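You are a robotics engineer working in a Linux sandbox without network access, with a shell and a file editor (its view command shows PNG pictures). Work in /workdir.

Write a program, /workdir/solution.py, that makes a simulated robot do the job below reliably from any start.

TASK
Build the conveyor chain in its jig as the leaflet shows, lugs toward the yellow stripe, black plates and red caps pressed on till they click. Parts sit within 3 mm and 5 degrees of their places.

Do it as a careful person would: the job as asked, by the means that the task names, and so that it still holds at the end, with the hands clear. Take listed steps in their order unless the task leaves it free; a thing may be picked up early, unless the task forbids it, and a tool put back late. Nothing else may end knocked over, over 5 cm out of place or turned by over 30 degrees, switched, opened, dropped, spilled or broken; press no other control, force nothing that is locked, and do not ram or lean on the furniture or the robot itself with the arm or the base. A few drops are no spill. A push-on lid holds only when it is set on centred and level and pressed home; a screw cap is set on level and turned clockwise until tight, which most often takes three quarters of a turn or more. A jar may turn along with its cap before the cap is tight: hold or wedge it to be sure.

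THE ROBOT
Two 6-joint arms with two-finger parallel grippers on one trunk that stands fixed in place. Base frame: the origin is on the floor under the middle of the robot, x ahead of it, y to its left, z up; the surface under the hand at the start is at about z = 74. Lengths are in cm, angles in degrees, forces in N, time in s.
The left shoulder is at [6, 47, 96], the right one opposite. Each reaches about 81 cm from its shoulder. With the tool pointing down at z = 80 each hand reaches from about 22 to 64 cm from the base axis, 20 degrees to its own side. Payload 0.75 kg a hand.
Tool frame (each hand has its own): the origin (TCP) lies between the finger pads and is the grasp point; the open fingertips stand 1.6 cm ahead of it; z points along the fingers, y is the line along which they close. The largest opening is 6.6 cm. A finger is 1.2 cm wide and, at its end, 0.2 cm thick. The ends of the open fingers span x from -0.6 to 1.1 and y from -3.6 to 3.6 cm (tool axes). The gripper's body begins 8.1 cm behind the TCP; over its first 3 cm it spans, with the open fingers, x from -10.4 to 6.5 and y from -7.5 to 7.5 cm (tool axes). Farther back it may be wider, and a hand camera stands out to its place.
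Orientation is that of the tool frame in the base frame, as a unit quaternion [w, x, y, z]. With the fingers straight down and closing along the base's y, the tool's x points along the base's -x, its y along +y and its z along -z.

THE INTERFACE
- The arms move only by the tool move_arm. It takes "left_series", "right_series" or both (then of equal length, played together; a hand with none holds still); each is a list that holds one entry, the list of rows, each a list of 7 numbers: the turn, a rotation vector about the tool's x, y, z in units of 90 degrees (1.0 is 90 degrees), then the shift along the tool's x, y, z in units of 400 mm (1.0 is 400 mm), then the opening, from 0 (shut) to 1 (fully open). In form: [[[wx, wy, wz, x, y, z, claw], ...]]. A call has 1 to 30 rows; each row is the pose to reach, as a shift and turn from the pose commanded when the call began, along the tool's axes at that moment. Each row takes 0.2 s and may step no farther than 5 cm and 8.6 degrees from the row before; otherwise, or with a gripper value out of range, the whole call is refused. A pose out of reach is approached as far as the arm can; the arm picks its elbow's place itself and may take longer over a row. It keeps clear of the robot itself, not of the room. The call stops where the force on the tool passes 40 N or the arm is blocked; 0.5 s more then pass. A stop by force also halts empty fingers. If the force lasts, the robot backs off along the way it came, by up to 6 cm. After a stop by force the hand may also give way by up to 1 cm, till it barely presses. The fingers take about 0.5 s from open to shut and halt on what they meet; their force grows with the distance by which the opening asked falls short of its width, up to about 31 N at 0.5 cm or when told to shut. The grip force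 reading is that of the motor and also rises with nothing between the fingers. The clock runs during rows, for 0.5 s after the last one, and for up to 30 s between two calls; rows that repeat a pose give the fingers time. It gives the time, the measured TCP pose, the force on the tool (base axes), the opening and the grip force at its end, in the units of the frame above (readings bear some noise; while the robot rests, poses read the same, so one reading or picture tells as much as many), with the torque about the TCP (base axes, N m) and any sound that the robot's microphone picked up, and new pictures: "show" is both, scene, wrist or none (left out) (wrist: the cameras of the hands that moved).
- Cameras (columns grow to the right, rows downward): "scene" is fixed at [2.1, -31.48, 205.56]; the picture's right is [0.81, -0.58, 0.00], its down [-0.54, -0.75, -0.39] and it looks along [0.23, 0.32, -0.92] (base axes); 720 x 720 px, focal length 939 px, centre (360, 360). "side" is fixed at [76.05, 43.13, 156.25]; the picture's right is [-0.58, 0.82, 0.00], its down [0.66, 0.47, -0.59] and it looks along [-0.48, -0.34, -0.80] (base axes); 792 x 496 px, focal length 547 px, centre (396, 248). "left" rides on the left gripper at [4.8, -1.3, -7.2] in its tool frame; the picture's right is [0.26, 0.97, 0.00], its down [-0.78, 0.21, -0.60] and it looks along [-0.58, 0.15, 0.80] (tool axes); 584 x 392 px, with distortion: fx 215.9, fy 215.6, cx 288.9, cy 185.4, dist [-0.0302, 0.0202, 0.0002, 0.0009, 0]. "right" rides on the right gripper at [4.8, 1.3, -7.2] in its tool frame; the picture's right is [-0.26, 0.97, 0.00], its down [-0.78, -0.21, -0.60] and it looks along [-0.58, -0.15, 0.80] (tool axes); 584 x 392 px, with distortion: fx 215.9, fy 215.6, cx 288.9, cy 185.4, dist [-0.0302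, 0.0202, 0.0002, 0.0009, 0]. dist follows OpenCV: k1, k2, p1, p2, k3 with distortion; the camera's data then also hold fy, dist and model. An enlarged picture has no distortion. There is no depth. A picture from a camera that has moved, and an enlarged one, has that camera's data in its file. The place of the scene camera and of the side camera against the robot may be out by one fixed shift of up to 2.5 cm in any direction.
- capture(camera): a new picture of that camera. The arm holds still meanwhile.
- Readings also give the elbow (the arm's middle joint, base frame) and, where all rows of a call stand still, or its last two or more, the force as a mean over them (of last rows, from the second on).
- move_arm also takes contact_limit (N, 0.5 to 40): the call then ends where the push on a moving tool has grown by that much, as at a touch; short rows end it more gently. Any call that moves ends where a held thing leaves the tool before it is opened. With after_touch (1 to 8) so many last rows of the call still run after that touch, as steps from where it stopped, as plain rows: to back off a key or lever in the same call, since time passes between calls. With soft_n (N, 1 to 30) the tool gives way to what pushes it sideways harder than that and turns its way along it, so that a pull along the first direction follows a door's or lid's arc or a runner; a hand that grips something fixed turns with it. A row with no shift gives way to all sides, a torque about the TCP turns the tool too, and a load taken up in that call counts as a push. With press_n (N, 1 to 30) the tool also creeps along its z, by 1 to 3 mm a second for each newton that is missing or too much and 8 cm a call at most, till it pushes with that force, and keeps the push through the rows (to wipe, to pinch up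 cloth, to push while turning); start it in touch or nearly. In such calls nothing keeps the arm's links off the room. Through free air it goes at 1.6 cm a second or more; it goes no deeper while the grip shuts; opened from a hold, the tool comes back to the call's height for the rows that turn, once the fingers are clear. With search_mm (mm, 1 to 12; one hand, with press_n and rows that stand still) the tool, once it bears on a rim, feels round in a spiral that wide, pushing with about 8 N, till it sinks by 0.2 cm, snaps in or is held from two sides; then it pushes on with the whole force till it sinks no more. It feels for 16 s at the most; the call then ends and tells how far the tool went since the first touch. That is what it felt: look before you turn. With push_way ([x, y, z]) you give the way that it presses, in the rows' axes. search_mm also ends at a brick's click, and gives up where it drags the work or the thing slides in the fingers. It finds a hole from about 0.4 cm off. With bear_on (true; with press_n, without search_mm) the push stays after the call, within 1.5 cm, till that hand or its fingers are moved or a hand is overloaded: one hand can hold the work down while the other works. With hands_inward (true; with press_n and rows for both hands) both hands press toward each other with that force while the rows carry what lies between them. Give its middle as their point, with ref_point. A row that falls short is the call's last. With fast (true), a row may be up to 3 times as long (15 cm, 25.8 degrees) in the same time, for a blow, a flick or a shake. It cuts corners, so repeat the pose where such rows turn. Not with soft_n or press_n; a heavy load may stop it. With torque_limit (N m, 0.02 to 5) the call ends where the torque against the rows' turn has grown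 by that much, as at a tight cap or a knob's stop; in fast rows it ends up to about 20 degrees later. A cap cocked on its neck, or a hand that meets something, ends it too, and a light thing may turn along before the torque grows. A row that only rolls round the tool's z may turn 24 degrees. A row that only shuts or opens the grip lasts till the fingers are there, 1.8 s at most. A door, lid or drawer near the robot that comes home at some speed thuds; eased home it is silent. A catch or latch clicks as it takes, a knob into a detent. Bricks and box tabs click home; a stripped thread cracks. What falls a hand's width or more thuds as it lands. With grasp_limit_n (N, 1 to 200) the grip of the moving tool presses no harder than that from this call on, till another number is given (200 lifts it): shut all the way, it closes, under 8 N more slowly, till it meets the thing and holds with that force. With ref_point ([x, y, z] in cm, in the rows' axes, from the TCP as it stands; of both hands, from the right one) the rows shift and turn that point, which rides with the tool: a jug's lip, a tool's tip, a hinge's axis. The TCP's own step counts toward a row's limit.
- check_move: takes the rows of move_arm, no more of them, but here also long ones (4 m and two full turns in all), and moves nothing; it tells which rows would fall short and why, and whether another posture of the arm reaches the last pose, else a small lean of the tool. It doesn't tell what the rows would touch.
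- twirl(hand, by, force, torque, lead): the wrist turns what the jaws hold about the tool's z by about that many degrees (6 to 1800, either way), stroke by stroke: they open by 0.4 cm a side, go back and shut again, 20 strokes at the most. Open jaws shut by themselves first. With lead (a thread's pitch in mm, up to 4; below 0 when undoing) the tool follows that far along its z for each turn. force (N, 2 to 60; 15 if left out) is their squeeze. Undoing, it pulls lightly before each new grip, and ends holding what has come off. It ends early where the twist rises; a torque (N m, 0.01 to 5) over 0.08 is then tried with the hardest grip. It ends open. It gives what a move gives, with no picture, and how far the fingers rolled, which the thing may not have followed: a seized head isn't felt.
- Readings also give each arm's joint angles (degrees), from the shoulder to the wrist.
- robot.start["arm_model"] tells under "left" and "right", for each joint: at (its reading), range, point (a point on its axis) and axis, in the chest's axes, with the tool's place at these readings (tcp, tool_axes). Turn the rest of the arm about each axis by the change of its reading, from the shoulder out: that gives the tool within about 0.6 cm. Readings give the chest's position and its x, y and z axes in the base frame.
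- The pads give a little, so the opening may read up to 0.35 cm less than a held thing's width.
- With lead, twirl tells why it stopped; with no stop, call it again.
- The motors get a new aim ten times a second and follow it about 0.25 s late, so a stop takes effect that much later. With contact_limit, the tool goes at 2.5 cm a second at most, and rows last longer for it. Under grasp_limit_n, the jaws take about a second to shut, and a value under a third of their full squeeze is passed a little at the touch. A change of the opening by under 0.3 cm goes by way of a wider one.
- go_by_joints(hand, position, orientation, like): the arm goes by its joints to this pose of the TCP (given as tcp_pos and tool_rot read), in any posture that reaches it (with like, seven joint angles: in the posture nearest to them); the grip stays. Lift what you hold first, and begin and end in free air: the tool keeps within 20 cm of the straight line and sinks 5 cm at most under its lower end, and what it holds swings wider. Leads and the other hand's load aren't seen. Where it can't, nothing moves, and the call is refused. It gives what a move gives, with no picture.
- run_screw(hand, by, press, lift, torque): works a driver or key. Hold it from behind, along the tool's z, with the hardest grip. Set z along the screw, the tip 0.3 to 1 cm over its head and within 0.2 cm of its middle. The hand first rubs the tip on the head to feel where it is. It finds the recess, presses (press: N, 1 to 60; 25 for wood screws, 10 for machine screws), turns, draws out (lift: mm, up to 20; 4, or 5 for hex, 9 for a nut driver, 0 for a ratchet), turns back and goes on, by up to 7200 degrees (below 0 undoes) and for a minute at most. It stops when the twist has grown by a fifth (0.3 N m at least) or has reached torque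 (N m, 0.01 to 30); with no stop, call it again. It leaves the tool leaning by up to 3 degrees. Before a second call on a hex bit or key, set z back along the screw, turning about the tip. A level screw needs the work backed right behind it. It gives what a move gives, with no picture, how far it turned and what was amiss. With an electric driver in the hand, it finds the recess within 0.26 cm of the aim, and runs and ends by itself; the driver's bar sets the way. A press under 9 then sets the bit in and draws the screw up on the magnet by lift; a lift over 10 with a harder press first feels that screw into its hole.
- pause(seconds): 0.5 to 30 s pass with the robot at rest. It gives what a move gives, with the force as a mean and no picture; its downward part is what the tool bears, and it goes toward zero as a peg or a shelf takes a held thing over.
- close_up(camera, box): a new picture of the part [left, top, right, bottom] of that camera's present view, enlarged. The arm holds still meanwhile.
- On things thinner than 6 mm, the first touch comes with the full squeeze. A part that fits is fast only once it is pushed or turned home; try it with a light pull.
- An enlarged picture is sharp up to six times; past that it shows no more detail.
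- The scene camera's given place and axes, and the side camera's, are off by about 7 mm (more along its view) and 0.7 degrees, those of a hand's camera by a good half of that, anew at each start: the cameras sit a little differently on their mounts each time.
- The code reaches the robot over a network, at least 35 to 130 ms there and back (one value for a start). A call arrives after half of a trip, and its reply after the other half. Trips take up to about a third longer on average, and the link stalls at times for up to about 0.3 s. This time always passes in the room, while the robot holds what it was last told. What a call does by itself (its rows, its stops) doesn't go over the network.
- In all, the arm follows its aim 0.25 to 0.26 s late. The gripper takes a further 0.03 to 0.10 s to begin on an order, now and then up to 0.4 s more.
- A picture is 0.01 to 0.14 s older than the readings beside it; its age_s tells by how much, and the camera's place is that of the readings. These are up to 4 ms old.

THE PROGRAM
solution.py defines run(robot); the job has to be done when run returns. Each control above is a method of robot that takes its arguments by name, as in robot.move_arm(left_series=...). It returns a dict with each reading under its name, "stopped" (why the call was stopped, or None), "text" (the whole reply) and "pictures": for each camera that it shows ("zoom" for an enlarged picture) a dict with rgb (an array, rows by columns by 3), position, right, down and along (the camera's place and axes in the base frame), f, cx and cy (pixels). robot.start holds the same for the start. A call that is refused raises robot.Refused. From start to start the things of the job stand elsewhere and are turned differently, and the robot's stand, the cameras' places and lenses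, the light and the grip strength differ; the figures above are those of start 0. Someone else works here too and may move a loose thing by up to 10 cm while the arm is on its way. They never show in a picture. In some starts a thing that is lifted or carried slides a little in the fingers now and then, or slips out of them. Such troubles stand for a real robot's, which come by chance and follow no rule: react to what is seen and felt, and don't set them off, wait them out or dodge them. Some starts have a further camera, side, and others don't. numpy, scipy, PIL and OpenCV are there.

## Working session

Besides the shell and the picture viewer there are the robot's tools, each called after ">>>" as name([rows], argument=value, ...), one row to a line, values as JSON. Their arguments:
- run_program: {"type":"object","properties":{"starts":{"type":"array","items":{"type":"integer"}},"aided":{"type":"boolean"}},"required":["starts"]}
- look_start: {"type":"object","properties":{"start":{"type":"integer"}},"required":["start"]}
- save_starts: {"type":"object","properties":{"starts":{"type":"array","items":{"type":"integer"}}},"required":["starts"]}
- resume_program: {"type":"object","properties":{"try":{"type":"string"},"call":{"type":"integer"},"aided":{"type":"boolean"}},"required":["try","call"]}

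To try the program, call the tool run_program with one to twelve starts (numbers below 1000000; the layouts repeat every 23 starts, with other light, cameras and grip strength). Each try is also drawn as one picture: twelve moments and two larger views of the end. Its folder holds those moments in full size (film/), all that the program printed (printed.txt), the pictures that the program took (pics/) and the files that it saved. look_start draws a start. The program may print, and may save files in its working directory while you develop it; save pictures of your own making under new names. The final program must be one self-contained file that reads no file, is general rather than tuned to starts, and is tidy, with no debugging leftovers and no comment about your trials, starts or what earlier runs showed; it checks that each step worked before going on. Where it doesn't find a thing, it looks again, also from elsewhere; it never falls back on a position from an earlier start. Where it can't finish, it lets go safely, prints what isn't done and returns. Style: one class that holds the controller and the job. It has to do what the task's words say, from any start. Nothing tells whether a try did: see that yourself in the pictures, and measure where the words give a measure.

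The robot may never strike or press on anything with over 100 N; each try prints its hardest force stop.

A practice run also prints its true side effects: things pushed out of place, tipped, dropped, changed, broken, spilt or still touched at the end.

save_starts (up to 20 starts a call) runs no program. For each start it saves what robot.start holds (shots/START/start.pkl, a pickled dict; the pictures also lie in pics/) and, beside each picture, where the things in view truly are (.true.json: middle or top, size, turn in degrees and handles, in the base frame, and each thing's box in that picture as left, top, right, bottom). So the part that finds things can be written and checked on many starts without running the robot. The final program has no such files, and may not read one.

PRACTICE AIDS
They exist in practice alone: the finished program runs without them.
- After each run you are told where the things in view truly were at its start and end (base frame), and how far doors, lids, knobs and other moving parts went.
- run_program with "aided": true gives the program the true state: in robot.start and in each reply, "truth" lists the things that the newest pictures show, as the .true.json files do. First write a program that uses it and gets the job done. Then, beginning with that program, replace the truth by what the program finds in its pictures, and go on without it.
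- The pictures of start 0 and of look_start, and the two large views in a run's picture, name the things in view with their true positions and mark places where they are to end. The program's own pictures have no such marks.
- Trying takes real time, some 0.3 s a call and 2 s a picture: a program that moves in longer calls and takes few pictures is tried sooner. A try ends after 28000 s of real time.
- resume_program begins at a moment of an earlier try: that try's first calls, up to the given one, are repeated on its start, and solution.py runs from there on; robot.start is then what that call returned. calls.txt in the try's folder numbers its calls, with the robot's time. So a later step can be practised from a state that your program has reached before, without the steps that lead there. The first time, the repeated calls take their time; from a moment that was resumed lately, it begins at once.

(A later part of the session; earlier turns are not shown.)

>>> run_program(starts=[70], aided=true)

```text
start 70: the program ran to its end; ended at 597 s after 292 calls; force stops 0; side effects: chain plate0 on the floor; picture: runs/029_start70/film.png
truly, at the start (base frame, cm): pin link middle [54.2, 48.1, 76.1], turned 52.0 degrees; lug plate middle [56.7, -36.7, 75.0], turned -166.0 degrees; pin link middle [53.7, -7.2, 76.1], turned -32.0 degrees; lug plate middle [38.7, -13.7, 75.0], turned 146.0 degrees; bush link middle [44.4, 47.1, 75.2], turned -72.0 degrees; bush link middle [35.9, 25.3, 75.2], turned -114.0 degrees; bush link middle [36.4, 40.8, 75.2], turned -76.0 degrees; white chain roller middle [58.4, 0.6, 74.8], turned 180.0 degrees; white chain roller middle [45.6, 26.4, 74.8], turned -147.0 degrees; white chain roller middle [28.1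, 15.2, 74.8], turned 102.0 degrees; white chain roller middle [37.7, -1.6, 74.8], turned 29.0 degrees; white chain roller middle [56.9, 18.4, 74.8], turned 141.0 degrees; white chain roller middle [56.3, 12.2, 74.8], turned -169.0 degrees; red pin cap middle [51.9, -15.6, 74.6], turned 143.0 degrees; red pin cap middle [47.4, -33.6, 74.6], turned -42.0 degrees; red pin cap middle [35.0, 11.2, 74.6], turned 5.0 degrees
truly, at the end (base frame, cm): pin link middle [54.2, 48.1, 76.1], turned 52.0 degrees; lug plate middle [56.7, -36.7, 75.0], turned -166.0 degrees; pin link middle [53.7, -7.2, 76.1], turned -32.0 degrees; lug plate middle [38.7, -13.7, 75.0], turned 146.0 degrees; bush link middle [44.4, 47.1, 75.2], turned -72.0 degrees; bush link middle [35.9, 25.3, 75.2], turned -113.0 degrees; bush link middle [36.4, 40.8, 75.2], turned -76.0 degrees; white chain roller middle [58.4, 0.6, 74.8], turned 180.0 degrees; white chain roller middle [45.6, 26.4, 74.8], turned -147.0 degrees; white chain roller middle [28.1, 15.2, 74.8], turned 102.0 degrees; white chain roller middle [37.7, -1.6, 74.8], turned 29.0 degrees; white chain roller middle [56.9, 18.4, 74.8], turned 141.0 degrees; white chain roller middle [56.3, 12.2, 74.8], turned -169.0 degrees; red pin cap middle [51.9, -15.6, 74.6], turned 143.0 degrees; red pin cap middle [47.4, -33.6, 74.6], turned -42.0 degrees; red pin cap middle [35.0, 11.2, 74.6], turned 5.0 degrees
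Not done. Still to be fitted: 2 x pin link, 3 x bush link, 6 x roller, 3 x black plate, 2 x lug plate, 4 x cap
built 0 calls 292 sim 596 real 773 cpu 237
```

```bash
cd /workdir && W=140 ./lg 029:70 0 999 | grep -E 'NOTE|PLAN|TROUB|land<pick|look_at_held<pick|opening<pick.* w 0\.' | sed -E 's/black plate//; s/lag \[[^]]*\]//; s/watch_held<look_at_held<//; s/<advance//; s/ w 0.8 0.7 False.*//' | uniq -w 9
```

```text
[87] NOTE lean 0
[87] PLAN  [0, 1] left cost 79.3 (52.23 34.77 75.31 y-81.1 t2.9) tool (51.64 38.12 76.81 y9.0 t2.9)
[94] l land<pick 9 (51.84 38.15 77.06 y9.6 t0.3)  F [0.5, 0.2, 6.7] w 1.45
[95] l set_opening<pick 1 (51.86 38.23 77.03 y9.6 t0.4)  F [-2.1, 0.1, 7.5] w 0.7
[97] fit  pick s=0.74 n=96 (52.39 34.92 78.12 y99.6 t0.8) <-0.6 0.0 -0.2 | 0.07 0.05 0.07>
[104] NOTE lean 16
[104] PLAN  [0, 1] left cost 26.5 (32.00 4.00 74.00 y90.0 t0.0) tool (31.58 0.64 75.68 y-0.0 t16.0)
[123] PLAN  [0, 1] left cost 78.2 (55.03 29.16 73.98 y-19.8 t6.8) tool (58.32 28.22 75.58 y-109.5 t9.7)
[131] l land<pick 9 (58.50 28.09 75.87 y-109.1 t10.7)  F [6.9, -2.3, 8.0] w 1.43
[132] l set_opening<pick 1 (58.58 28.05 75.85 y-109.0 t10.6)  F [0.5, 0.5, 5.9] w 0.73
[134] fit  pick s=0.84 n=94 (55.04 29.27 76.79 y-20.6 t5.2) <-3.3 2.3 -0.9 | 0.04 -0.02 0.07>
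[141] NOTE lean 24
[141] PLAN  [0, 1] left cost 27.0 (38.00 16.00 74.00 y150.0 t0.0) tool (34.76 17.12 75.67 y60.0 t24.0)
[150] l land<pick 9 (35.13 17.73 75.71 y53.2 t24.3)  F [-1.9, 0.2, 16.1] w 1.54
[151] l set_opening<pick 1 (35.06 17.78 75.71 y52.9 t24.4)  F [-3.5, 1.6, 13.6] w 0.48
[153] fit  pick s=0.16 n=103 (38.22 16.14 76.43 y144.3 t1.4) <-0.9 -1.1 1.3 | -0.00 -0.05 -0.05>
[153] TROUBLE the  was not made out in the fingers
[158] NOTE lean 32
[158] PLAN  [0, 1] left cost 28.4 (38.15 16.27 73.92 y143.3 t0.0) tool (35.99 18.99 75.54 y-126.7 t32.0)
[168] NOTE found (31.59 20.26 74.03 y-57.5 t2.0)
[168] PLAN  [0, 1] left cost 77.8 (31.59 20.26 74.03 y-57.5 t2.0) tool (32.71 16.95 75.63 y32.0 t30.1)
[177] l land<pick 9 (33.06 17.17 75.68 y32.4 t32.5)  F [-3.8, 0.1, 15.9] w 1.54
[178] l set_opening<pick 1 (33.06 17.21 75.69 y33.1 t32.5)  F [-2.0, 2.7, 11.3] w 0.44
[180] fit  pick s=0.20 n=100 (31.75 20.50 76.61 y-57.8 t1.9) <0.3 1.7 -1.3 | -0.11 0.14 -0.08>
[188] NOTE lean 8
[188] PLAN  [0, 1] left cost 26.0 (32.00 4.00 74.00 y150.0 t0.0) tool (29.19 5.86 75.65 y-120.0 t8.0)
[198] l land<pick 9 (29.44 6.47 75.64 y-117.7 t8.0)  F [-1.1, 2.1, 13.8] w 1.43
[199] l set_opening<pick 1 (29.44 6.41 75.66 y-117.3 t8.3)  F [0.4, -0.2, 10.7] w 0.68
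[201] fit  pick s=0.85 n=88 (32.20 4.99 76.40 y152.6 t0.9) <0.2 -0.8 -0.2 | -0.07 -0.10 0.08>
[208] NOTE lean 32
[208] PLAN  [0, 1] left cost 27.8 (32.00 4.00 74.00 y150.0 t0.0) tool (29.53 6.45 75.62 y-120.0 t32.0)
[217] l land<pick 9 (29.24 7.06 75.71 y-119.9 t32.3)  F [0.2, 1.8, 8.5] w 1.54
[218] l set_opening<pick 1 (29.21 7.05 75.71 y-120.1 t32.4)  F [-1.9, 2.3, 11.1] w 0.44
[220] fit  pick s=0.16 n=97 (31.73 4.79 76.44 y148.7 t0.8) <0.1 0.6 -1.3 | 0.08 -0.06 -0.16>
[227] NOTE lean 24
[227] PLAN  [0, 1] left cost 27.0 (32.00 4.00 74.00 y150.0 t0.0) tool (29.42 6.24 75.67 y-120.0 t24.0)
[236] l land<pick 9 (29.76 6.83 75.74 y-117.3 t24.4)  F [0.0, 1.9, 15.0] w 1.54
[237] l set_opening<pick 1 (29.76 6.80 75.74 y-117.6 t24.4)  F [-2.4, 2.1, 11.5] w 0.48
[239] fit  pick s=0.17 n=91 (32.16 4.86 76.40 y150.9 t0.5) <0.1 -0.6 -1.2 | 0.05 -0.02 -0.05>
[246] NOTE lean 16
[246] PLAN  [0, 1] left cost 26.4 (38.00 16.00 74.00 y150.0 t0.0) tool (34.88 17.31 75.68 y60.0 t16.0)
[256] l land<pick 9 (34.98 17.63 75.71 y59.6 t16.0)  F [-1.0, -0.2, 15.8] w 1.56
[257] l set_opening<pick 1 (34.80 17.74 75.71 y59.5 t16.0)  F [-3.9, 1.8, 17.3] w 0.55
[259] fit  pick s=0.18 n=101 (38.02 16.27 76.34 y150.2 t0.3) <-0.0 0.1 0.7 | -0.02 -0.09 -0.16>
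[261] TROUBLE the  has turned in the fingers
[271] NOTE lean 40
[271] PLAN  [0, 1] left cost 29.0 (32.00 4.00 74.04 y120.0 t0.6) tool (31.29 7.48 75.56 y-150.4 t39.8)
[281] l land<pick 9 (30.87 6.56 75.71 y-149.5 t40.3)  F [0.9, -1.6, 6.4] w 1.47
[282] l set_opening<pick 1 (30.87 6.61 75.72 y-149.2 t40.6)  F [-1.8, 1.5, 7.5] w 0.44
[284] fit  pick s=0.14 n=98 (31.77 3.40 76.59 y120.1 t2.3) <-2.6 -0.6 -0.8 | 0.10 -0.09 0.03>
```

```bash
cd /workdir; ls; wc -l src/*.py; grep -n "WEB" src/*.py; grep -n "dbg" src/*.py | wc -l
```

```text
keep
lg
mk
pics
rs
runs
shots
sm
solution.py
sq
src
start0
tmp
tools
   24 src/00_head.py
   67 src/10_geom.py
  122 src/20_shape.py
  140 src/30_parts.py
  180 src/40_fit.py
   86 src/45_search.py
  128 src/50_arm.py
  115 src/55_kinds.py
  254 src/60_class.py
  152 src/65_scan.py
   75 src/70_plan.py
  229 src/75_handle.py
  126 src/80_job.py
 1698 total
src/55_kinds.py:29:WEB = 0.8  # The width of a black plate's end, gripped with one finger in the hole.
src/55_kinds.py:42:                              for low in (0, -0.25, -0.5)] + [((ENDS[1] + 0.82, 0, 0.2), 0, 90, WEB, 18)], clicks=True)
src/70_plan.py:38:        costs[0] += [np.inf if grasp.flush and grasp.width == WEB else 0 for grasp in grasps]
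12
```

```bash
cd /workdir; cat src/00_head.py src/10_geom.py src/20_shape.py src/30_parts.py
```

```text
"""Builds the conveyor chain in its jig. Lengths are in cm."""
from collections import Counter
from contextlib import suppress
from itertools import islice, product
from types import SimpleNamespace

import cv2
import numpy as np
from numpy.linalg import inv, norm
from scipy.spatial import ConvexHull
from scipy.spatial.transform import Rotation

TABLE = 74.0
WORK_AREA = np.array([[20.0, -50.0], [78.0, 54.0]])
PITCH = 5.08
SHEET = 0.4
JIG_HEIGHT = 2.0
FULL_OPENING = 6.6
EMPTY = 0.15
FINGERTIP = 1.6
EDGE_NOISE = 1.5
TIPPED = 50


# ---------------------------------------------------------------- poses

UP = np.array([0.0, 0.0, 1.0])


def unit(v):
    return v / (norm(v, axis=-1, keepdims=True) + 1e-12)


def turn(vector):
    """Rotation matrix of a rotation vector in radians."""
    return cv2.Rodrigues(np.array(vector, float))[0]


def turn_of(matrix):
    return Rotation.from_matrix(matrix).as_rotvec()


def tipping(start, end):
    """The least turn that takes one direction to another."""
    return Rotation.align_vectors([end], [start])[0].as_matrix()


def pose(position=(0, 0, 0), axes=None, yaw=0.0):
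    """A 4 x 4 pose, turned by yaw degrees about the vertical."""
    out = np.eye(4)
    out[:3, :3] = turn(UP * np.radians(yaw)) @ (np.eye(3) if axes is None else axes)
    out[:3, 3] = position
    return out


def carry(frame, points):
    return np.asarray(points, float) @ frame[:3, :3].T + frame[:3, 3]


def shifted(frame, by):
    return pose(by) @ frame


def nudged(frame, step, pivot):
    """The frame turned by step[:3] about the pivot, then shifted by step[3:]."""
    axes = turn(step[:3])
    return pose(pivot - axes @ pivot + step[3:], axes) @ frame


def gap(goal, frame):
    """The turn and the shift that take the frame to the goal."""
    return np.r_[turn_of(goal[:3, :3] @ frame[:3, :3].T), goal[:3, 3] - frame[:3, 3]]


def yaw_of(frame):
    return np.degrees(np.arctan2(frame[1, 0], frame[0, 0]))


def tilt_of(frame):
    return np.degrees(np.arccos(np.clip(frame[2, 2], -1, 1)))


def spread(degrees, cm):
    """The covariance of a pose whose three turns and three shifts have these deviations."""
    return np.diag(np.r_[np.radians(degrees) * np.ones(3), cm * np.ones(3)] ** 2)


def least_at(costs):
    return np.unravel_index(costs.argmin(), costs.shape)


# ---------------------------------------------------------------- edge models

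# What an edge looks like: how log(r, g, b) changes on leaving the face that it bounds.
# Upright steel mirrors the mat, so that its foot shows only once it is tipped over.
NONE, ANY, DARK, LIGHT, RED, BLUE, YELLOW, MIRROR = range(8)
CUES = unit(np.array([[0, 0, 0], [0, 0, 0], [0.3, 1, 0.7], [-1, -0.4, -0.6], [-1, 0.7, 0.3],
                      [0.2, 0.8, -1], [-1, -0.2, 1]]))
WHEN_UPRIGHT = np.array([NONE, ANY, DARK, LIGHT, RED, BLUE, YELLOW, NONE])
WHEN_TIPPED = np.array([NONE, ANY, DARK, ANY, RED, BLUE, YELLOW, ANY])


def new_shape():
    """Edge samples, upright rods whose outline depends on the view, and convex solids that hide things."""
    return SimpleNamespace(edges=np.zeros((0, 15)), rods=np.zeros((0, 5)), solids=[])


def add_edge(shape, points, tangent, face, other, cues, lift=0.0):
    """Samples of an edge that has `face` on its left. The cues are for it as an outline and as a crease."""
    rows = np.zeros((len(points), 15))
    rows[:, 0:3], rows[:, 3:6], rows[:, 6:9], rows[:, 9:12] = points, tangent, face, other
    rows[:, 12:14], rows[:, 14] = cues, lift
    shape.edges = np.vstack([shape.edges, rows])


def add_line(shape, a, b, face, other, cues, step=0.2):
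    a, b = np.array(a, float), np.array(b, float)
    count = int(norm(b - a) / step + 0.77)
    if count and max(cues):
        add_edge(shape, a + np.outer((np.arange(count) + 0.5) / count, b - a), unit(b - a), face, other, cues)


def add_solid(shape, corners):
    planes = ConvexHull(corners).equations
    planes = planes[np.unique(planes.round(4) + 0.0, axis=0, return_index=True)[1]]
    shape.solids.append((planes, np.array(corners, float)))


def add_rim(shape, corners, z, cues, step=0.2, wall=1):
    """A level line or counter-clockwise polygon. wall: 1 for a top rim, -1 for a pocket's rim, 0 for paint."""
    corners = np.c_[corners, np.full(len(corners), z)][::-1 if wall < 0 else 1]
    for a, b in zip(corners, np.roll(corners, -1, 0) if len(corners) > 2 else corners[1:]):
        add_line(shape, a, b, UP, unit(np.cross(b - a, UP)) if wall else UP, cues, step)


def add_mouth(shape, x, radius):
    """A hole in the underside."""
    corners = circle(radius, 24) + (x, 0, 0)
    for a, b in zip(corners, np.roll(corners, -1, 0)):
        add_line(shape, a, b, -UP, -UP, (NONE, ANY))


def add_prism(shape, corners, low, high, top=(NONE, NONE), foot=NONE, step=0.2):
    add_rim(shape, corners, high, top, step)
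    base = np.c_[corners, np.full(len(corners), low)]
    for a, b in zip(base, np.roll(base, -1, 0)):
        add_line(shape, a, b, unit(np.cross(b - a, UP)), -UP, (foot, foot if foot == MIRROR else NONE), step)
    add_solid(shape, np.vstack([base, base + UP * (high - low)]))


def add_turned(shape, x, profile, step=0.15):
    """A turned piece. Its profile runs up the outside and in over the top: (radius, z, outline cue, crease cue)."""
    centre = np.array([x, 0.0, 0.0])
    top = max(point[1] for point in profile)
    path = np.array([(0.0, profile[0][1])] + [point[:2] for point in profile])
    normals = unit(np.diff(path, axis=0))[:, ::-1] * [1, -1]
    for (radius, z, *cues), below, above, after in zip(profile, normals, normals[1:], profile[1:]):
        if max(cues):
            out = circle(1.0, max(16, 4 * int(1.57 * radius / step + 0.77)))
            along = np.cross(UP, out)
            faces = [out * n[0] + UP * n[1] for n in (above, below)]
            if above[0] < -0.01:
                add_edge(shape, centre + out * radius + UP * z, -along, *faces[::-1], cues, top - z)
            else:
                add_edge(shape, centre + out * radius + UP * z, along, *faces, cues)
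        if above[0] > 0.99:
            heights = np.linspace(z + 0.1, after[1] - 0.1, int((after[1] - z) / step + 0.27))
            if cues[0] or after[2]:
                shape.rods = np.vstack([shape.rods] + [[x, 0, h, radius, after[2] or cues[0]] for h in heights])
            ring = centre + circle(radius, 12)
            add_solid(shape, np.vstack([ring + UP * z, ring + UP * after[1]]))


def add_shape(shape, part, frame, edges=True):
    """Adds another shape, which stands upright at the given pose."""
    if edges:
        rows, rods = part.edges.copy(), part.rods.copy()
        rows[:, :12] = (rows[:, :12].reshape(-1, 3) @ frame[:3, :3].T).reshape(-1, 12)
        rows[:, :3] += frame[:3, 3]
        rods[:, :3] = carry(frame, rods[:, :3])
        shape.edges, shape.rods = np.vstack([shape.edges, rows]), np.vstack([shape.rods, rods])
    shape.solids += solids_at(part, frame)


def solids_at(shape, frame):
    back = inv(frame)
    return [(planes @ back, carry(frame, corners)) for planes, corners in shape.solids]


def clearance(points, solids):
    """About how far each point is from the nearest solid or the room beneath one."""
    least = np.full(np.shape(points)[:-1], np.inf)
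    for planes, _ in solids:
        planes = planes[planes[:, 2] > -0.7]
        least = np.minimum(least, (points @ planes[:, :3].T + planes[:, 3]).max(-1))
    return least


def circle(radius, count):
    angles = np.arange(count) * 2 * np.pi / count
    return radius * np.c_[np.cos(angles), np.sin(angles), np.zeros(count)]


def oblong(x0, x1, y0, y1):
    return np.array([[x0, y0], [x1, y0], [x1, y1], [x0, y1]], float)


def link_outline(radius, x=0.0):
    angles = np.linspace(-np.pi / 2, np.pi / 2, 9)
    end = np.c_[PITCH / 2 + radius * np.cos(angles), radius * np.sin(angles)]
    return np.vstack([end, -end]) + [x, 0]


# ---------------------------------------------------------------- the things of the job

ENDS = (-PITCH / 2, PITCH / 2)
OUTLINE = link_outline(1.19)
TRAY_OUTLINE = oblong(-8.5, 8.5, -4.42, 4.42)
STRIPE = oblong(-15.52, 15.52, 2.1, 2.93)


def pin_link_shape():
    shape = new_shape()
    add_prism(shape, OUTLINE, 0, SHEET, (LIGHT, LIGHT), MIRROR)
    for x in ENDS:
        add_turned(shape, x, [(0.39, SHEET, NONE, NONE), (0.39, 4.01, ANY, ANY), (0.3, 4.1, NONE, NONE),
                              (0, 4.1, NONE, NONE)])
    return shape


def bush_link_shape():
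    shape = new_shape()
    add_prism(shape, OUTLINE, 0, SHEET, (DARK, NONE), DARK)
    for x in ENDS:
        add_turned(shape, x, [(0.745, SHEET, NONE, NONE), (0.745, 1.96, ANY, LIGHT), (0.63, 2.01, NONE, NONE),
                              (0.63, 2.34, LIGHT, LIGHT), (0.57, 2.4, NONE, NONE), (0.49, 2.4, NONE, NONE),
                              (0.44, 2.35, LIGHT, LIGHT), (0.44, 0, NONE, NONE)])
    return shape


def roller_shape():
    shape = new_shape()
    add_turned(shape, 0, [(1.43, 0.095, LIGHT, NONE), (1.43, 1.505, LIGHT, LIGHT), (1.335, 1.6, NONE, NONE),
                          (0.872, 1.6, NONE, NONE), (0.772, 1.49, LIGHT, LIGHT), (0.772, 0, NONE, NONE)])
    return shape


def black_plate_shape():
    shape = new_shape()
    add_prism(shape, OUTLINE, 0, SHEET, (DARK, NONE), DARK)
    for x in ENDS:
        add_rim(shape, circle(0.66, 24)[:, :2] + [x, 0], SHEET, (DARK, NONE), wall=-1)
    return shape


def lug_plate_shape():
    shape = new_shape()
    add_prism(shape, OUTLINE, 0, SHEET, (ANY, ANY), MIRROR)
    for x in ENDS:
        add_mouth(shape, x, 0.428)
        add_rim(shape, circle(0.428, 24)[:, :2] + [x, 0], SHEET, (ANY, ANY), wall=-1)
    add_prism(shape, oblong(-1.38, 1.38, 1.0, 2.18), 0, SHEET + 0.03)
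    add_prism(shape, oblong(-1.38, 1.38, 1.85, 2.18), 0, 1.98, (ANY, ANY), MIRROR)
    add_line(shape, (1.38, 1.25, SHEET), (1.38, 1.85, SHEET), UP, (1, 0, 0), (ANY, ANY))
    add_line(shape, (-1.38, 1.85, SHEET), (-1.38, 1.25, SHEET), UP, (-1, 0, 0), (ANY, ANY))
    return shape


def cap_shape():
    shape = bore_shape()
    add_turned(shape, 0, [(0.75, 0, RED, NONE), (0.75, 1.01, RED, ANY), (0.6, 1.17, RED, NONE),
                          (0, 1.17, NONE, NONE)], 0.08)
    return shape


def bore_shape():
    shape = new_shape()
    add_mouth(shape, 0, 0.42)
    return shape


def jig_shape():
    """Its origin is the middle of its top, and the stripe lies toward +y."""
    shape = new_shape()
    add_prism(shape, oblong(-15.98, 15.98, -2.975, 2.975), -JIG_HEIGHT, 0, (BLUE, NONE), BLUE, 0.4)
    shape.edges = shape.edges[(shape.edges[:, 1] < 2) | (shape.edges[:, 2] < -0.5)]
    add_rim(shape, STRIPE, 0.02, (YELLOW, YELLOW), 0.3, wall=0)
    for side in (-1, 1):
        add_rim(shape, link_outline(1.23, side * PITCH), 0, (ANY, ANY), wall=-1)
        add_turned(shape, side * 2.5 * PITCH, [(0.385, 0, NONE, NONE), (0.385, 1.92, ANY, ANY),
                                               (0.3, 2.0, NONE, NONE), (0, 2.0, NONE, NONE)])
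        add_prism(shape, side * oblong(15, 18.18, -1.17, 1.17), -JIG_HEIGHT, 0.45 - JIG_HEIGHT, (BLUE, NONE), BLUE, 0.3)
    return shape


def tray_shape():
    shape = new_shape()
    add_prism(shape, TRAY_OUTLINE, 0, 0.4, (LIGHT, NONE), LIGHT, 0.3)
    for side in (-1, 1):
        add_prism(shape, side * oblong(-8, 8, 2.98, 3.58), 0.4, 1.4)
    return shape


def leaflet_shape():
    """Its origin is the middle of its bottom edge, and it leans back toward +x."""
    shape = new_shape()
    corners = np.array([(14.9, 21, 25.7), (0, 21, 0), (0, -21, 0), (14.9, -21, 25.7)])
    face = unit(np.array([-25.7, 0, 14.9]))
    for a, b in zip(corners, corners[1:]):
        add_line(shape, a, b, face, face, (LIGHT, LIGHT), 0.6)
    add_solid(shape, np.vstack([corners, [(x, y, -1) for x in (0, 20) for y in (-21.5, 21.5)]]))
    return shape


def blocks_shape(*blocks):
    """Blocks that stand on the floor, each (x0, x1, y0, y1, height)."""
    shape = new_shape()
    for *sides, height in blocks:
        add_prism(shape, oblong(*sides), 0, height)
    return shape


def finger_point(width, side, across, outer, rise):
    """A point of a finger, `rise` above its tip; across runs from -1 to 1, outer from 0 (the pad) to 1."""
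    return np.array([across * (0.501 + 0.277 * rise) - 0.081 * rise,
                     side * (width / 2 + 0.1 * rise + outer * (0.165 + 0.352 * rise)), FINGERTIP - rise])


def fingers_shape(width):
    shape = new_shape()
    ring = ((-1, 0), (1, 0), (1, 1), (-1, 1))
    for side in (-1, 1):
        tip, middle, root = (np.array([finger_point(width, side, *corner, rise) for corner in ring[::side]])
                             for rise in (0, 3.8, 7.1))
        add_solid(shape, np.vstack([tip, root]))
        faces = unit(np.cross(middle - tip, np.roll(tip, -1, 0) - tip))
        for k in range(4):
            add_line(shape, tip[k], middle[k], faces[k], faces[k - 1], (DARK, NONE), 0.1)
            add_line(shape, tip[k - 1], tip[k], UP, faces[k - 1], (DARK, NONE), 0.06)
    return shape


def hand_points(opening, width):
    """Points on the hand as it shuts from an opening to a width, and the room that each of them needs."""
    points = [finger_point(apart, side, across, outer, rise) for rise in (0, 0.5, 1, 1.6, 2.4, 3.4, 4.6, 6, 8)
              for apart, outer in ((width + 0.1, 0), ((width + opening) / 2, 0.5), (opening, 1))
              for side in (-1, 1) for across in (-1, 0, 1)]
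    points += [(x, y * side, z) for side in (-1, 0, 1)
               for x, y, z in ((6.5, 3, -7.2), (2.5, 7.5, -8.1), (-2.5, 7.5, -8.1), (-6.5, 3, -8.1), (-10.4, 3, -8.1))]
    points = np.array(points)
    return points, 0.3 + 0.15 * (FINGERTIP - points[:, 2])
```

```bash
cd /workdir; cat src/40_fit.py src/45_search.py src/50_arm.py
```

```text
# ---------------------------------------------------------------- fitting models to pictures

def new_picture(shot, camera):
    """An undistorted picture whose camera has the given pose."""
    rgb = cv2.GaussianBlur(shot["rgb"].astype(np.float32), (0, 0), 0.7)
    return SimpleNamespace(rgb=rgb, f=shot["f"], centre=np.array([shot["cx"], shot["cy"]]) - 0.5,
                           size=np.array(rgb.shape[1::-1]), camera=camera)


def camera_of(shot):
    axes = np.array([shot["right"], shot["down"], shot["along"]]).T
    return pose(shot["position"], Rotation.from_matrix(axes).as_matrix())


def project(picture, points):
    local = (np.asarray(points) - picture.camera[:3, 3]) @ picture.camera[:3, :3]
    return local[..., :2] / np.maximum(local[..., 2:], 0.1) * picture.f + picture.centre


def sample(image, pixels):
    pixels = pixels.astype(np.float32)
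    return cv2.remap(image, pixels[..., 0], pixels[..., 1], cv2.INTER_LINEAR, borderMode=cv2.BORDER_REPLICATE)


def hidden(points, eye, solids, margin):
    """Which points have a solid, grown by the margin, between them and the eye."""
    out = np.zeros(len(points), bool)
    for planes, _ in solids:
        start = points @ planes[:, :3].T + planes[:, 3] - margin
        rate = planes[:, :3] @ eye + planes[:, 3] - margin - start
        cross = -start / np.where(np.abs(rate) < 1e-9, 1e-9, rate)
        enter = np.where(rate < 0, cross, 0).max(1, initial=0)
        leave = np.where(rate >= 0, cross, 1).min(1, initial=1)
        out |= enter < leave
    return out


def all_edges(shape, eye):
    """Points, tangents, outward directions, cues and lifts of a shape's edges, seen from an eye in its frame."""
    points, tangent, face, other = (shape.edges[:, k:k + 3] for k in (0, 3, 6, 9))
    sight = unit(eye - points)
    facing = ((sight * face).sum(1) > 0).astype(int) + ((sight * other).sum(1) > 0)
    cues = np.choose(facing, [NONE, shape.edges[:, 12], shape.edges[:, 13]])
    parts = [(points, tangent, np.cross(tangent, face), cues, shape.edges[:, 14])]
    axis, radius = shape.rods[:, :3], shape.rods[:, 3:4]
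    level = (eye - axis) * [1, 1, 0]
    lean = np.minimum(radius / (norm(level, axis=1, keepdims=True) + 1e-9), 1)
    for side in (-1, 1):
        out = unit(level) * lean + side * np.cross(UP, unit(level)) * np.sqrt(1 - lean ** 2)
        parts.append((axis + out * radius, np.tile(UP, (len(axis), 1)), out,
                      shape.rods[:, 4] * (lean[:, 0] < 0.5), np.zeros(len(axis))))
    return [np.concatenate(column) for column in zip(*parts)]


def visible_edges(shape, frame, picture, hiders=()):
    """The edge samples of a shape that show in a picture, with their pixels and outward normals."""
    eye = picture.camera[:3, 3]
    own_eye = carry(inv(frame), eye)
    own, tangent, out, cues, lift = all_edges(shape, own_eye)
    cues = (WHEN_TIPPED if tilt_of(frame) > TIPPED else WHEN_UPRIGHT)[cues.astype(int)]
    points = carry(frame, own)
    pixels = project(picture, points)
    index = np.flatnonzero((cues > 0) & (pixels > 3).all(1) & (pixels < picture.size - 4).all(1))
    index = index[~hidden(own[index] + np.outer(lift[index], UP), own_eye, shape.solids, -0.02)]
    index = index[~hidden(points[index], eye, hiders, 0.06)]
    along = unit(project(picture, carry(frame, own[index] + 0.01 * tangent[index])) - pixels[index])
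    away = project(picture, carry(frame, own[index] + 0.01 * out[index])) - pixels[index]
    normals = along[:, ::-1] * [1, -1]
    normals *= np.where((normals * away).sum(1) < 0, -1, 1)[:, None]
    return SimpleNamespace(index=index, points=points[index], pixels=pixels[index], normals=normals, cues=cues[index])


def edge_worth(inner, outer, cues):
    """The size of a colour step, and from 0 to 1 how well it suits the cue."""
    size = norm(outer - inner, axis=-1)
    change = np.log((outer + 12) / (inner + 12))
    contrast = norm(change, axis=-1)
    agreement = np.where(cues == ANY, 1, (change * CUES[cues]).sum(-1) / (contrast + 1e-6))
    worth = np.clip(agreement * 3, 0, 1) * contrast ** 2 / (contrast ** 2 + 0.01) * size ** 2 / (size ** 2 + 30)
    return size, worth


def edges_near(picture, seen, reach):
    """For each sample, the offsets along its normal and the worth of the best few edges within reach."""
    steps = np.arange(-reach - 2, reach + 3)
    line = seen.pixels[:, None] + steps[None, :, None] * seen.normals[:, None]
    along = (seen.normals[:, ::-1] * [1, -1])[:, None]
    profile = sum(sample(picture.rgb, line + k * along) for k in (-1.2, 0, 1.2)) / 3
    size, worth = edge_worth(profile[:, :-2], profile[:, 2:], seen.cues[:, None])
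    before, here, after = size[:, :-2], size[:, 1:-1], size[:, 2:]
    worth = worth[:, 1:-1] * ((here >= before) & (here > after))
    offsets = steps[2:-2] + np.clip(0.5 * (after - before) / np.maximum(2 * here - before - after, 1e-6), -0.5, 0.5)
    best = np.argsort(-worth, axis=1)[:, :5]
    return np.take_along_axis(offsets, best, 1), np.take_along_axis(worth, best, 1)


def edge_rates(picture, seen, pivot):
    """Pixels by which each sample moves along its normal for a unit turn about the pivot or a unit shift."""
    local = (seen.points - picture.camera[:3, 3]) @ picture.camera[:3, :3]
    rate = np.c_[seen.normals, -(seen.normals * local[:, :2]).sum(1) / local[:, 2]] * picture.f / local[:, 2:]
    rate = rate @ picture.camera[:3, :3].T
    return np.c_[np.cross(seen.points - pivot, rate), rate]


def fit(shape, guess, pictures, doubt, reach=8, hiders=(), pivot=None, start=None):
    """Moves a shape from the guess, which has the given doubt about the pivot, onto the pictures' edges.

    Gives its pose, the share of its visible edges that were found, their count, and the information
    that the pictures hold about the pose.
    """
    pivot = guess[:3, 3] if pivot is None else pivot
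    frame = guess if start is None else start
    prior = inv(doubt)
    found = SimpleNamespace(pose=frame, score=0.0, count=0, information=np.zeros((6, 6)))
    for width in (reach, max(reach // 2, 3), 3):
        views = [(picture, visible_edges(shape, frame, picture, hiders)) for picture in pictures]
        views = [(picture, seen) for picture, seen in views if len(seen.index)]
        if not views:
            return found
        at = carry(frame @ inv(guess), pivot)
        so_far = np.r_[gap(frame, guess)[:3], at - pivot]
        offsets, worth = map(np.vstack, zip(*[edges_near(picture, seen, width) for picture, seen in views]))
        rates = np.vstack([edge_rates(picture, seen, at) for picture, seen in views])
        step = np.zeros(6)
        for blur in np.geomspace(width / 2, max(width / 8, 0.7), 8):
            misses = offsets - (rates @ step)[:, None]
            votes = worth ** 2 * np.exp(-0.5 * (misses / blur) ** 2)
            votes /= votes.sum(1, keepdims=True) + 0.15
            noise = EDGE_NOISE ** 2 + blur ** 2
            information = rates.T @ (rates * votes.sum(1)[:, None]) / noise
            step = np.linalg.solve(information + prior, rates.T @ (votes * offsets).sum(1) / noise - prior @ so_far)
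        frame = nudged(frame, step, at)
    hits = (worth * np.exp(-0.5 * ((offsets - (rates @ step)[:, None]) / 1.1) ** 2)).max(1)
    return SimpleNamespace(pose=frame, score=float(hits.mean()), count=len(hits), information=information)


def merit(found):
    """By how many samples a fit has more edges than chance would give it."""
    return (found.score - 0.4) * found.count


def better(expected, other):
    """The expected fit, unless the other is clearly better."""
    return other if other.score > expected.score + 0.12 else expected


def slide(shape, guess, picture, reach, hiders=(), yaws=(0,)):
    """The guess, turned by one of the yaws and slid across the view by up to reach pixels, where it suits best."""
    stride = max(1.5, reach / 14)
    soft = cv2.GaussianBlur(picture.rgb, (0, 0), 0.5 * stride)
    ticks = np.arange(-reach, reach + 0.1, stride)
    shifts = np.stack(np.meshgrid(ticks, ticks), -1).reshape(-1, 2)
    best, frame = -1.0, guess
    for yaw in yaws:
        turned = nudged(guess, np.r_[UP * np.radians(yaw), 0, 0, 0], guess[:3, 3])
        seen = visible_edges(shape, turned, picture, hiders)
        if len(seen.index) < 10:
            continue
        some = slice(None, None, len(seen.index) // 160 + 1)
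        spots, across = seen.pixels[some, None] + shifts, seen.normals[some, None] * stride
        worth = edge_worth(sample(soft, spots - across), sample(soft, spots + across), seen.cues[some, None])[1]
        scores = (worth ** 2).mean(0) * (1 - 0.1 * (shifts ** 2).sum(1) / reach ** 2)
        if scores.max() > best:
            best = scores.max()
            middle = seen.pixels.mean(0) - picture.centre
            rays = unit(np.c_[[middle, middle + shifts[scores.argmax()]], [picture.f] * 2]) @ picture.camera[:3, :3].T
            frame = nudged(turned, np.r_[np.cross(*rays), 0, 0, 0], picture.camera[:3, 3])
    return frame


def fit_in_both(shape, guess, pictures, hiders):
    """Fits a shape to the first of two pictures, takes its distance from the second, and gives the fit to each."""
    frame = fit(shape, guess, pictures[:1], spread(10, 1), 16, hiders[0]).pose
    ray = unit(frame[:3, 3] - pictures[0].camera[:3, 3])
    starts = [shifted(frame, ray * step) for step in np.arange(-3, 3.1, 0.75)]
    fits = [fit(shape, start, pictures, spread(6, 0.5), 14, sum(hiders, [])) for start in starts]
    frame = fit(shape, max(fits, key=lambda one: one.score).pose, pictures, spread(6, 0.5), 10, sum(hiders, [])).pose
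    return [fit(shape, frame, [picture], spread(0.5, 0.1), 12, some) for picture, some in zip(pictures, hiders)]


# ---------------------------------------------------------------- searching pictures for outlines

def turned_outlines(frame, points, normals, cues, swing, weight=1.0):
    """An outline in pixels at each of many yaws, with its pose and the row, column, sector and cue of each sample."""
    angles = np.degrees(np.arctan2(normals[:, 1], normals[:, 0]))
    count = int(np.radians(swing) * norm(points, axis=1).max() * 0.8) + 1
    outlines = []
    for yaw in np.linspace(-swing, swing, count, endpoint=False):
        samples = np.c_[carry(pose(yaw=yaw), points)[:, :2], np.rint((angles + yaw) / 30) % 12, cues]
        outlines.append(SimpleNamespace(pose=pose(yaw=yaw) @ frame, samples=samples.round().astype(int), weight=weight))
    return outlines


def level_template(height, scale, swing, *lines):
    """Level lines, each (corners, cue), to be sought at that many pixels a cm, turned by up to `swing` either way."""
    shape = new_shape()
    for corners, cue in lines:
        add_rim(shape, corners, 0, (cue, cue), 7 / scale)
    edges = shape.edges
    outlines = turned_outlines(pose(-UP * height), edges[:, :3] * scale, edges[:, 9:11], edges[:, 12], swing)
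    return SimpleNamespace(plane=pose(UP * (TABLE + height)), scale=scale, outlines=outlines, tumbled=False)


def tumbled_template(kind, spot, eye):
    """The outlines that a part near a spot shows to the eye, in all the ways that it can lie."""
    scale, distance, plane = 14 / np.sqrt(kind.radius), norm(eye - spot), pose(spot, tipping(UP, eye - spot))
    view = SimpleNamespace(camera=pose(UP * distance, np.diag([1, -1, -1])), f=scale * distance,
                           centre=np.array([99, 99]), size=np.array([199, 199]))
    usual = len(visible_edges(kind.shape, np.eye(4), view).index)
    outlines = []
    for roll, pitch in np.radians(list(product(range(0, 360, 15), range(-60, 61, 15) if kind.radius > 2 else [0]))):
        frame = pose(axes=turn((0, pitch, 0)) @ turn((roll, 0, 0))) @ pose(-kind.middle)
        seen = visible_edges(kind.shape, frame, view)
        some = np.linspace(0, len(seen.index) - 1, 50).astype(int)
        points = np.c_[(seen.pixels[some] - view.centre) * [1, -1], np.zeros(50)]
        outlines += turned_outlines(frame, points, seen.normals[some] * [1, -1], seen.cues[some],
                                    90 if len(kind.turns) == 2 else 180, (len(seen.index) / usual) ** 0.3)
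    outlines = [outline for outline in outlines if tilt_of(plane @ outline.pose) <= kind.tips]
    return SimpleNamespace(plane=plane, scale=scale, outlines=outlines, tumbled=True)


def part_coloured(rgb):
    """From 0 to 1, how far a colour is grey or red."""
    red, green, blue = np.moveaxis(np.log(rgb + 12), -1, 0)
    return np.clip(2.5 - 5 * np.maximum(np.maximum(green, blue) - red, green - blue), 0, 1)


def edge_maps(template, picture, points, masks):
    """For each of twelve directions and each cue, how well an edge shows near each point of a grid."""
    eye, pixels = picture.camera[:3, 3], project(picture, points)
    shown = ((pixels > 0) & (pixels < picture.size - 1)).all(-1)
    shown[shown] = ~hidden(2 * points[shown] - eye, eye, masks, 0.2)
    plan = cv2.GaussianBlur(sample(picture.rgb, pixels), (0, 0), 0.7)
    grid = np.indices(shown.shape)[::-1].transpose(1, 2, 0)
    sides = [sample(plan, grid - across) for across in circle(1.2, 12)[:, 1::-1]]
    strongest = np.max([norm(sides[k] - sides[k + 6], axis=-1) for k in range(6)], axis=0) + 1e-6
    maps = {}
    for sector, cue in product(range(12), np.unique([outline.samples[:, 3] for outline in template.outlines])):
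        size, worth = edge_worth(sides[sector], sides[sector - 6], cue)
        worth *= np.clip(size / strongest * 4 - 2.5, 0, 1) * (part_coloured(sides[sector]) if template.tumbled else 1)
        maps[sector, cue] = cv2.GaussianBlur(cv2.dilate(np.float32(worth * shown), np.ones((3, 3))), (0, 0), 1.0)
    return maps


def search(template, picture, area, least, masks=()):
    """Yields the likely poses of a template's outlines within an area of its plane, best first."""
    margin = int(max(np.abs(outline.samples[:, :2]).max() for outline in template.outlines))
    rows, columns = size = (np.ptp(area, axis=0) * template.scale).astype(int)
    ticks = [low + np.arange(-margin, count + margin) / template.scale for low, count in zip(area[0], size)]
    points = carry(template.plane, np.stack(np.broadcast_arrays(ticks[0][:, None], ticks[1], 0), -1))
    maps = edge_maps(template, picture, points, masks)
    best, which = np.zeros(size, np.float32), np.zeros(size, int)
    for index, outline in enumerate(template.outlines):
        total = np.zeros_like(best)
        for row, column, sector, cue in (outline.samples + (margin, margin, 0, 0)).tolist():
            total += maps[sector, cue][row:row + rows, column:column + columns]
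        total *= outline.weight / len(outline.samples)
        which[total > best] = index
        best = np.maximum(best, total)
    while best.max() > least:
        row, column = least_at(-best)
        place = pose((ticks[0][row + margin], ticks[1][column + margin], 0))
        yield template.plane @ place @ template.outlines[which[row, column]].pose
        cv2.circle(best, (int(column), int(row)), max(12, margin // 2), 0, -1)


# ---------------------------------------------------------------- arm geometry

DOWN = np.diag([-1.0, 1.0, -1.0])
JOINT_AXES = np.eye(3)[[2, 1, 1, 2, 1, 2]]
JOINT_LIMITS = np.array([[-120, -12, 19, -120, 18, -168], [120, 78, 150, 120, 120, 168]])
JOINT_STIFFNESS = np.array([43.0, 265, 227, 10, 37, 10]) * 100 * np.pi / 180
JOINT_FRICTION = np.array([0.2, 0.87, 0.4, 0.28, 0.28, 0.28])
JOINT_LAG = np.array([0.0, -0.75, 0.35, -0.15, -0.3, 0.0])

# How the fingers' true pose differs from the readings: joint offsets, an offset at the tool,
# a shift of the shoulder, and a rest that changes as the arm moves.
OFFSETS, AT_TOOL, AT_BASE, REST = slice(0, 6), slice(6, 12), slice(12, 15), slice(15, 21)
ERROR_SPREAD = np.r_[np.radians([3, 0.5, 0.6, 2, 2, 2.5]), np.radians([0.3] * 3), 0.08, 0.05, 0.15, 2.5, 2.5, 1.0,
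                     np.radians([0.12] * 3), [0.07] * 3]


def read_tool(reply, side):
    return pose(reply[side + "_tcp_pos"], Rotation.from_quat(np.roll(reply[side + "_tool_rot"], -1)).as_matrix())


def new_arm(side, start):
    model = start["arm_model"][side]
    points = np.array([model["point"][k] for k in (1, 3, 5)] + [model["tcp"]])
    upper, fore, hand = norm(np.diff(points, axis=0), axis=1)
    arm = SimpleNamespace(side=side, sign=np.sign(points[0, 1]), shoulder=points[0] + start["chest position"],
                          lengths=(0, upper, fore, 0, hand, 0), aim=read_tool(start, side), lag=JOINT_LAG.copy(),
                          opening=FULL_OPENING, width=start[side + "_grip_width"], held=None,
                          errors=np.zeros(len(ERROR_SPREAD)), doubt=np.diag(ERROR_SPREAD ** 2), parked=False)
    arm.errors[AT_TOOL][3] = 0.3
    arm.joints = joints_at(arm, arm.aim)
    arm.mount = inv(arm.aim) @ camera_of(start["pictures"][side])
    arm.eye = shifted(arm.mount, -arm.errors[AT_TOOL][3:])
    arm.view = new_picture(start["pictures"][side], arm.aim @ arm.mount)
    return arm


def tool_at(arm, joints):
    frame = pose(arm.shoulder)
    for axis, angle, length in zip(JOINT_AXES, np.radians(joints), arm.lengths):
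        frame[:3, :3] = frame[:3, :3] @ turn(axis * angle)
        frame[:3, 3] += frame[:3, 2] * length
    return frame


def joints_at(arm, tools):
    """Joint angles in degrees for one or many tool poses. Out of reach the elbow is straight."""
    _, upper, fore, _, hand, _ = arm.lengths
    x, y, z = (tools[..., :3, 3] - hand * tools[..., :3, 2] - arm.shoulder).reshape(-1, 3).T
    waist = np.arctan2(y, x)
    elbow = np.arccos(np.clip((x * x + y * y + z * z - upper ** 2 - fore ** 2) / (2 * upper * fore), -1, 1))
    shoulder = np.arctan2(np.hypot(x, y), z) - np.arctan2(fore * np.sin(elbow), upper + fore * np.cos(elbow))
    forearm = Rotation.from_euler("ZY", np.c_[waist, shoulder + elbow]).as_matrix()
    wrist = (forearm.transpose(0, 2, 1) @ tools[..., :3, :3].reshape(-1, 3, 3)).transpose(1, 2, 0)
    angles = np.c_[waist, shoulder, elbow, np.arctan2(wrist[1, 2], wrist[0, 2]),
                   np.arccos(np.clip(wrist[2, 2], -1, 1)), np.arctan2(wrist[2, 1], -wrist[2, 0])]
    return np.degrees(angles).reshape(*tools.shape[:-2], 6)


def true_tool(arm, errors=None):
    """Where the fingers are, by the joint readings and what is known of their errors."""
    errors = arm.errors if errors is None else errors
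    tool = tool_at(arm, arm.joints + np.degrees(errors[OFFSETS])) @ nudged(np.eye(4), errors[AT_TOOL], np.zeros(3))
    return shifted(nudged(tool, errors[REST], tool[:3, 3]), errors[AT_BASE])


def joints_for(arm, tools):
    """The joint readings at which the fingers truly have these poses."""
    tools = np.array(tools)
    tools[..., :3, 3] -= arm.errors[AT_BASE] + arm.errors[REST][3:]
    tools[..., :3, :3] = turn(-arm.errors[REST][:3]) @ tools[..., :3, :3]
    tools = tools @ inv(nudged(np.eye(4), arm.errors[AT_TOOL], np.zeros(3)))
    return joints_at(arm, tools) - np.degrees(arm.errors[OFFSETS])


def error_rates(arm):
    """How the fingers turn and shift with each of the errors."""
    tool = true_tool(arm)
    return np.array([gap(true_tool(arm, arm.errors + step), tool) for step in np.eye(len(arm.errors)) * 1e-4]).T * 1e4


def run_up(arm, back):
    """Degrees a cm for each joint in a descent that moves them all while the fingertips come from straight back."""
    rates = error_rates(arm)[:, OFFSETS]
    rates = rates[3:] + np.cross(rates[:3].T, true_tool(arm)[:3, 2] * FINGERTIP).T
    ways = np.radians([0.6, 0, 0.9, 0, 0, 1.0])
    ways[[1, 3, 4]] = np.linalg.solve(rates[:, [1, 3, 4]], -back - rates @ ways)
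    return np.clip(np.degrees(ways), -5, 5)


def learn(arm, tool, information):
    """Kalman update of the errors from the fingers' pose as a picture gave it."""
    rates = error_rates(arm)
    before = rates @ arm.doubt @ rates.T
    gain = arm.doubt @ rates.T @ inv(before)
    for _ in range(3):
        arm.errors += gain @ gap(tool, true_tool(arm))
    arm.doubt -= gain @ (before - inv(inv(before) + information)) @ gain.T


def forget(arm, way):
    """Lets the local rest of the errors fade after the joints have gone that many degrees."""
    keep = np.ones(len(arm.errors))
    keep[REST] = np.exp(-(way + 0.5) / 30)
    arm.errors *= keep
    arm.doubt = arm.doubt * np.outer(keep, keep) + np.diag((1 - keep ** 2) * ERROR_SPREAD ** 2)


def realign(arm, lag):
    """Corrects the belief about the commanded pose, which a stop resets, if friction does not explain a lag."""
    aim = tool_at(arm, joints_at(arm, arm.aim) - lag + JOINT_LAG)
    if norm(gap(aim, arm.aim) * [20, 20, 20, 1, 1, 1]) > 1:
        arm.aim = aim
    arm.lag = JOINT_LAG.copy()


def rows_for(arm, aims):
    steps = [inv(arm.aim) @ aim for aim in aims]
    return [np.r_[turn_of(step[:3, :3]) * 2 / np.pi, step[:3, 3] / 40, arm.opening / FULL_OPENING].tolist()
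            for step in steps]


def line(start, goal):
    """Poses along the straight way from start to goal."""
    step = gap(goal, start)
    count = int(max(norm(step[3:]), np.degrees(norm(step[:3])) / 3)) + 1
    return [nudged(start, step * (k + 1) / count, start[:3, 3]) for k in range(count)]
```

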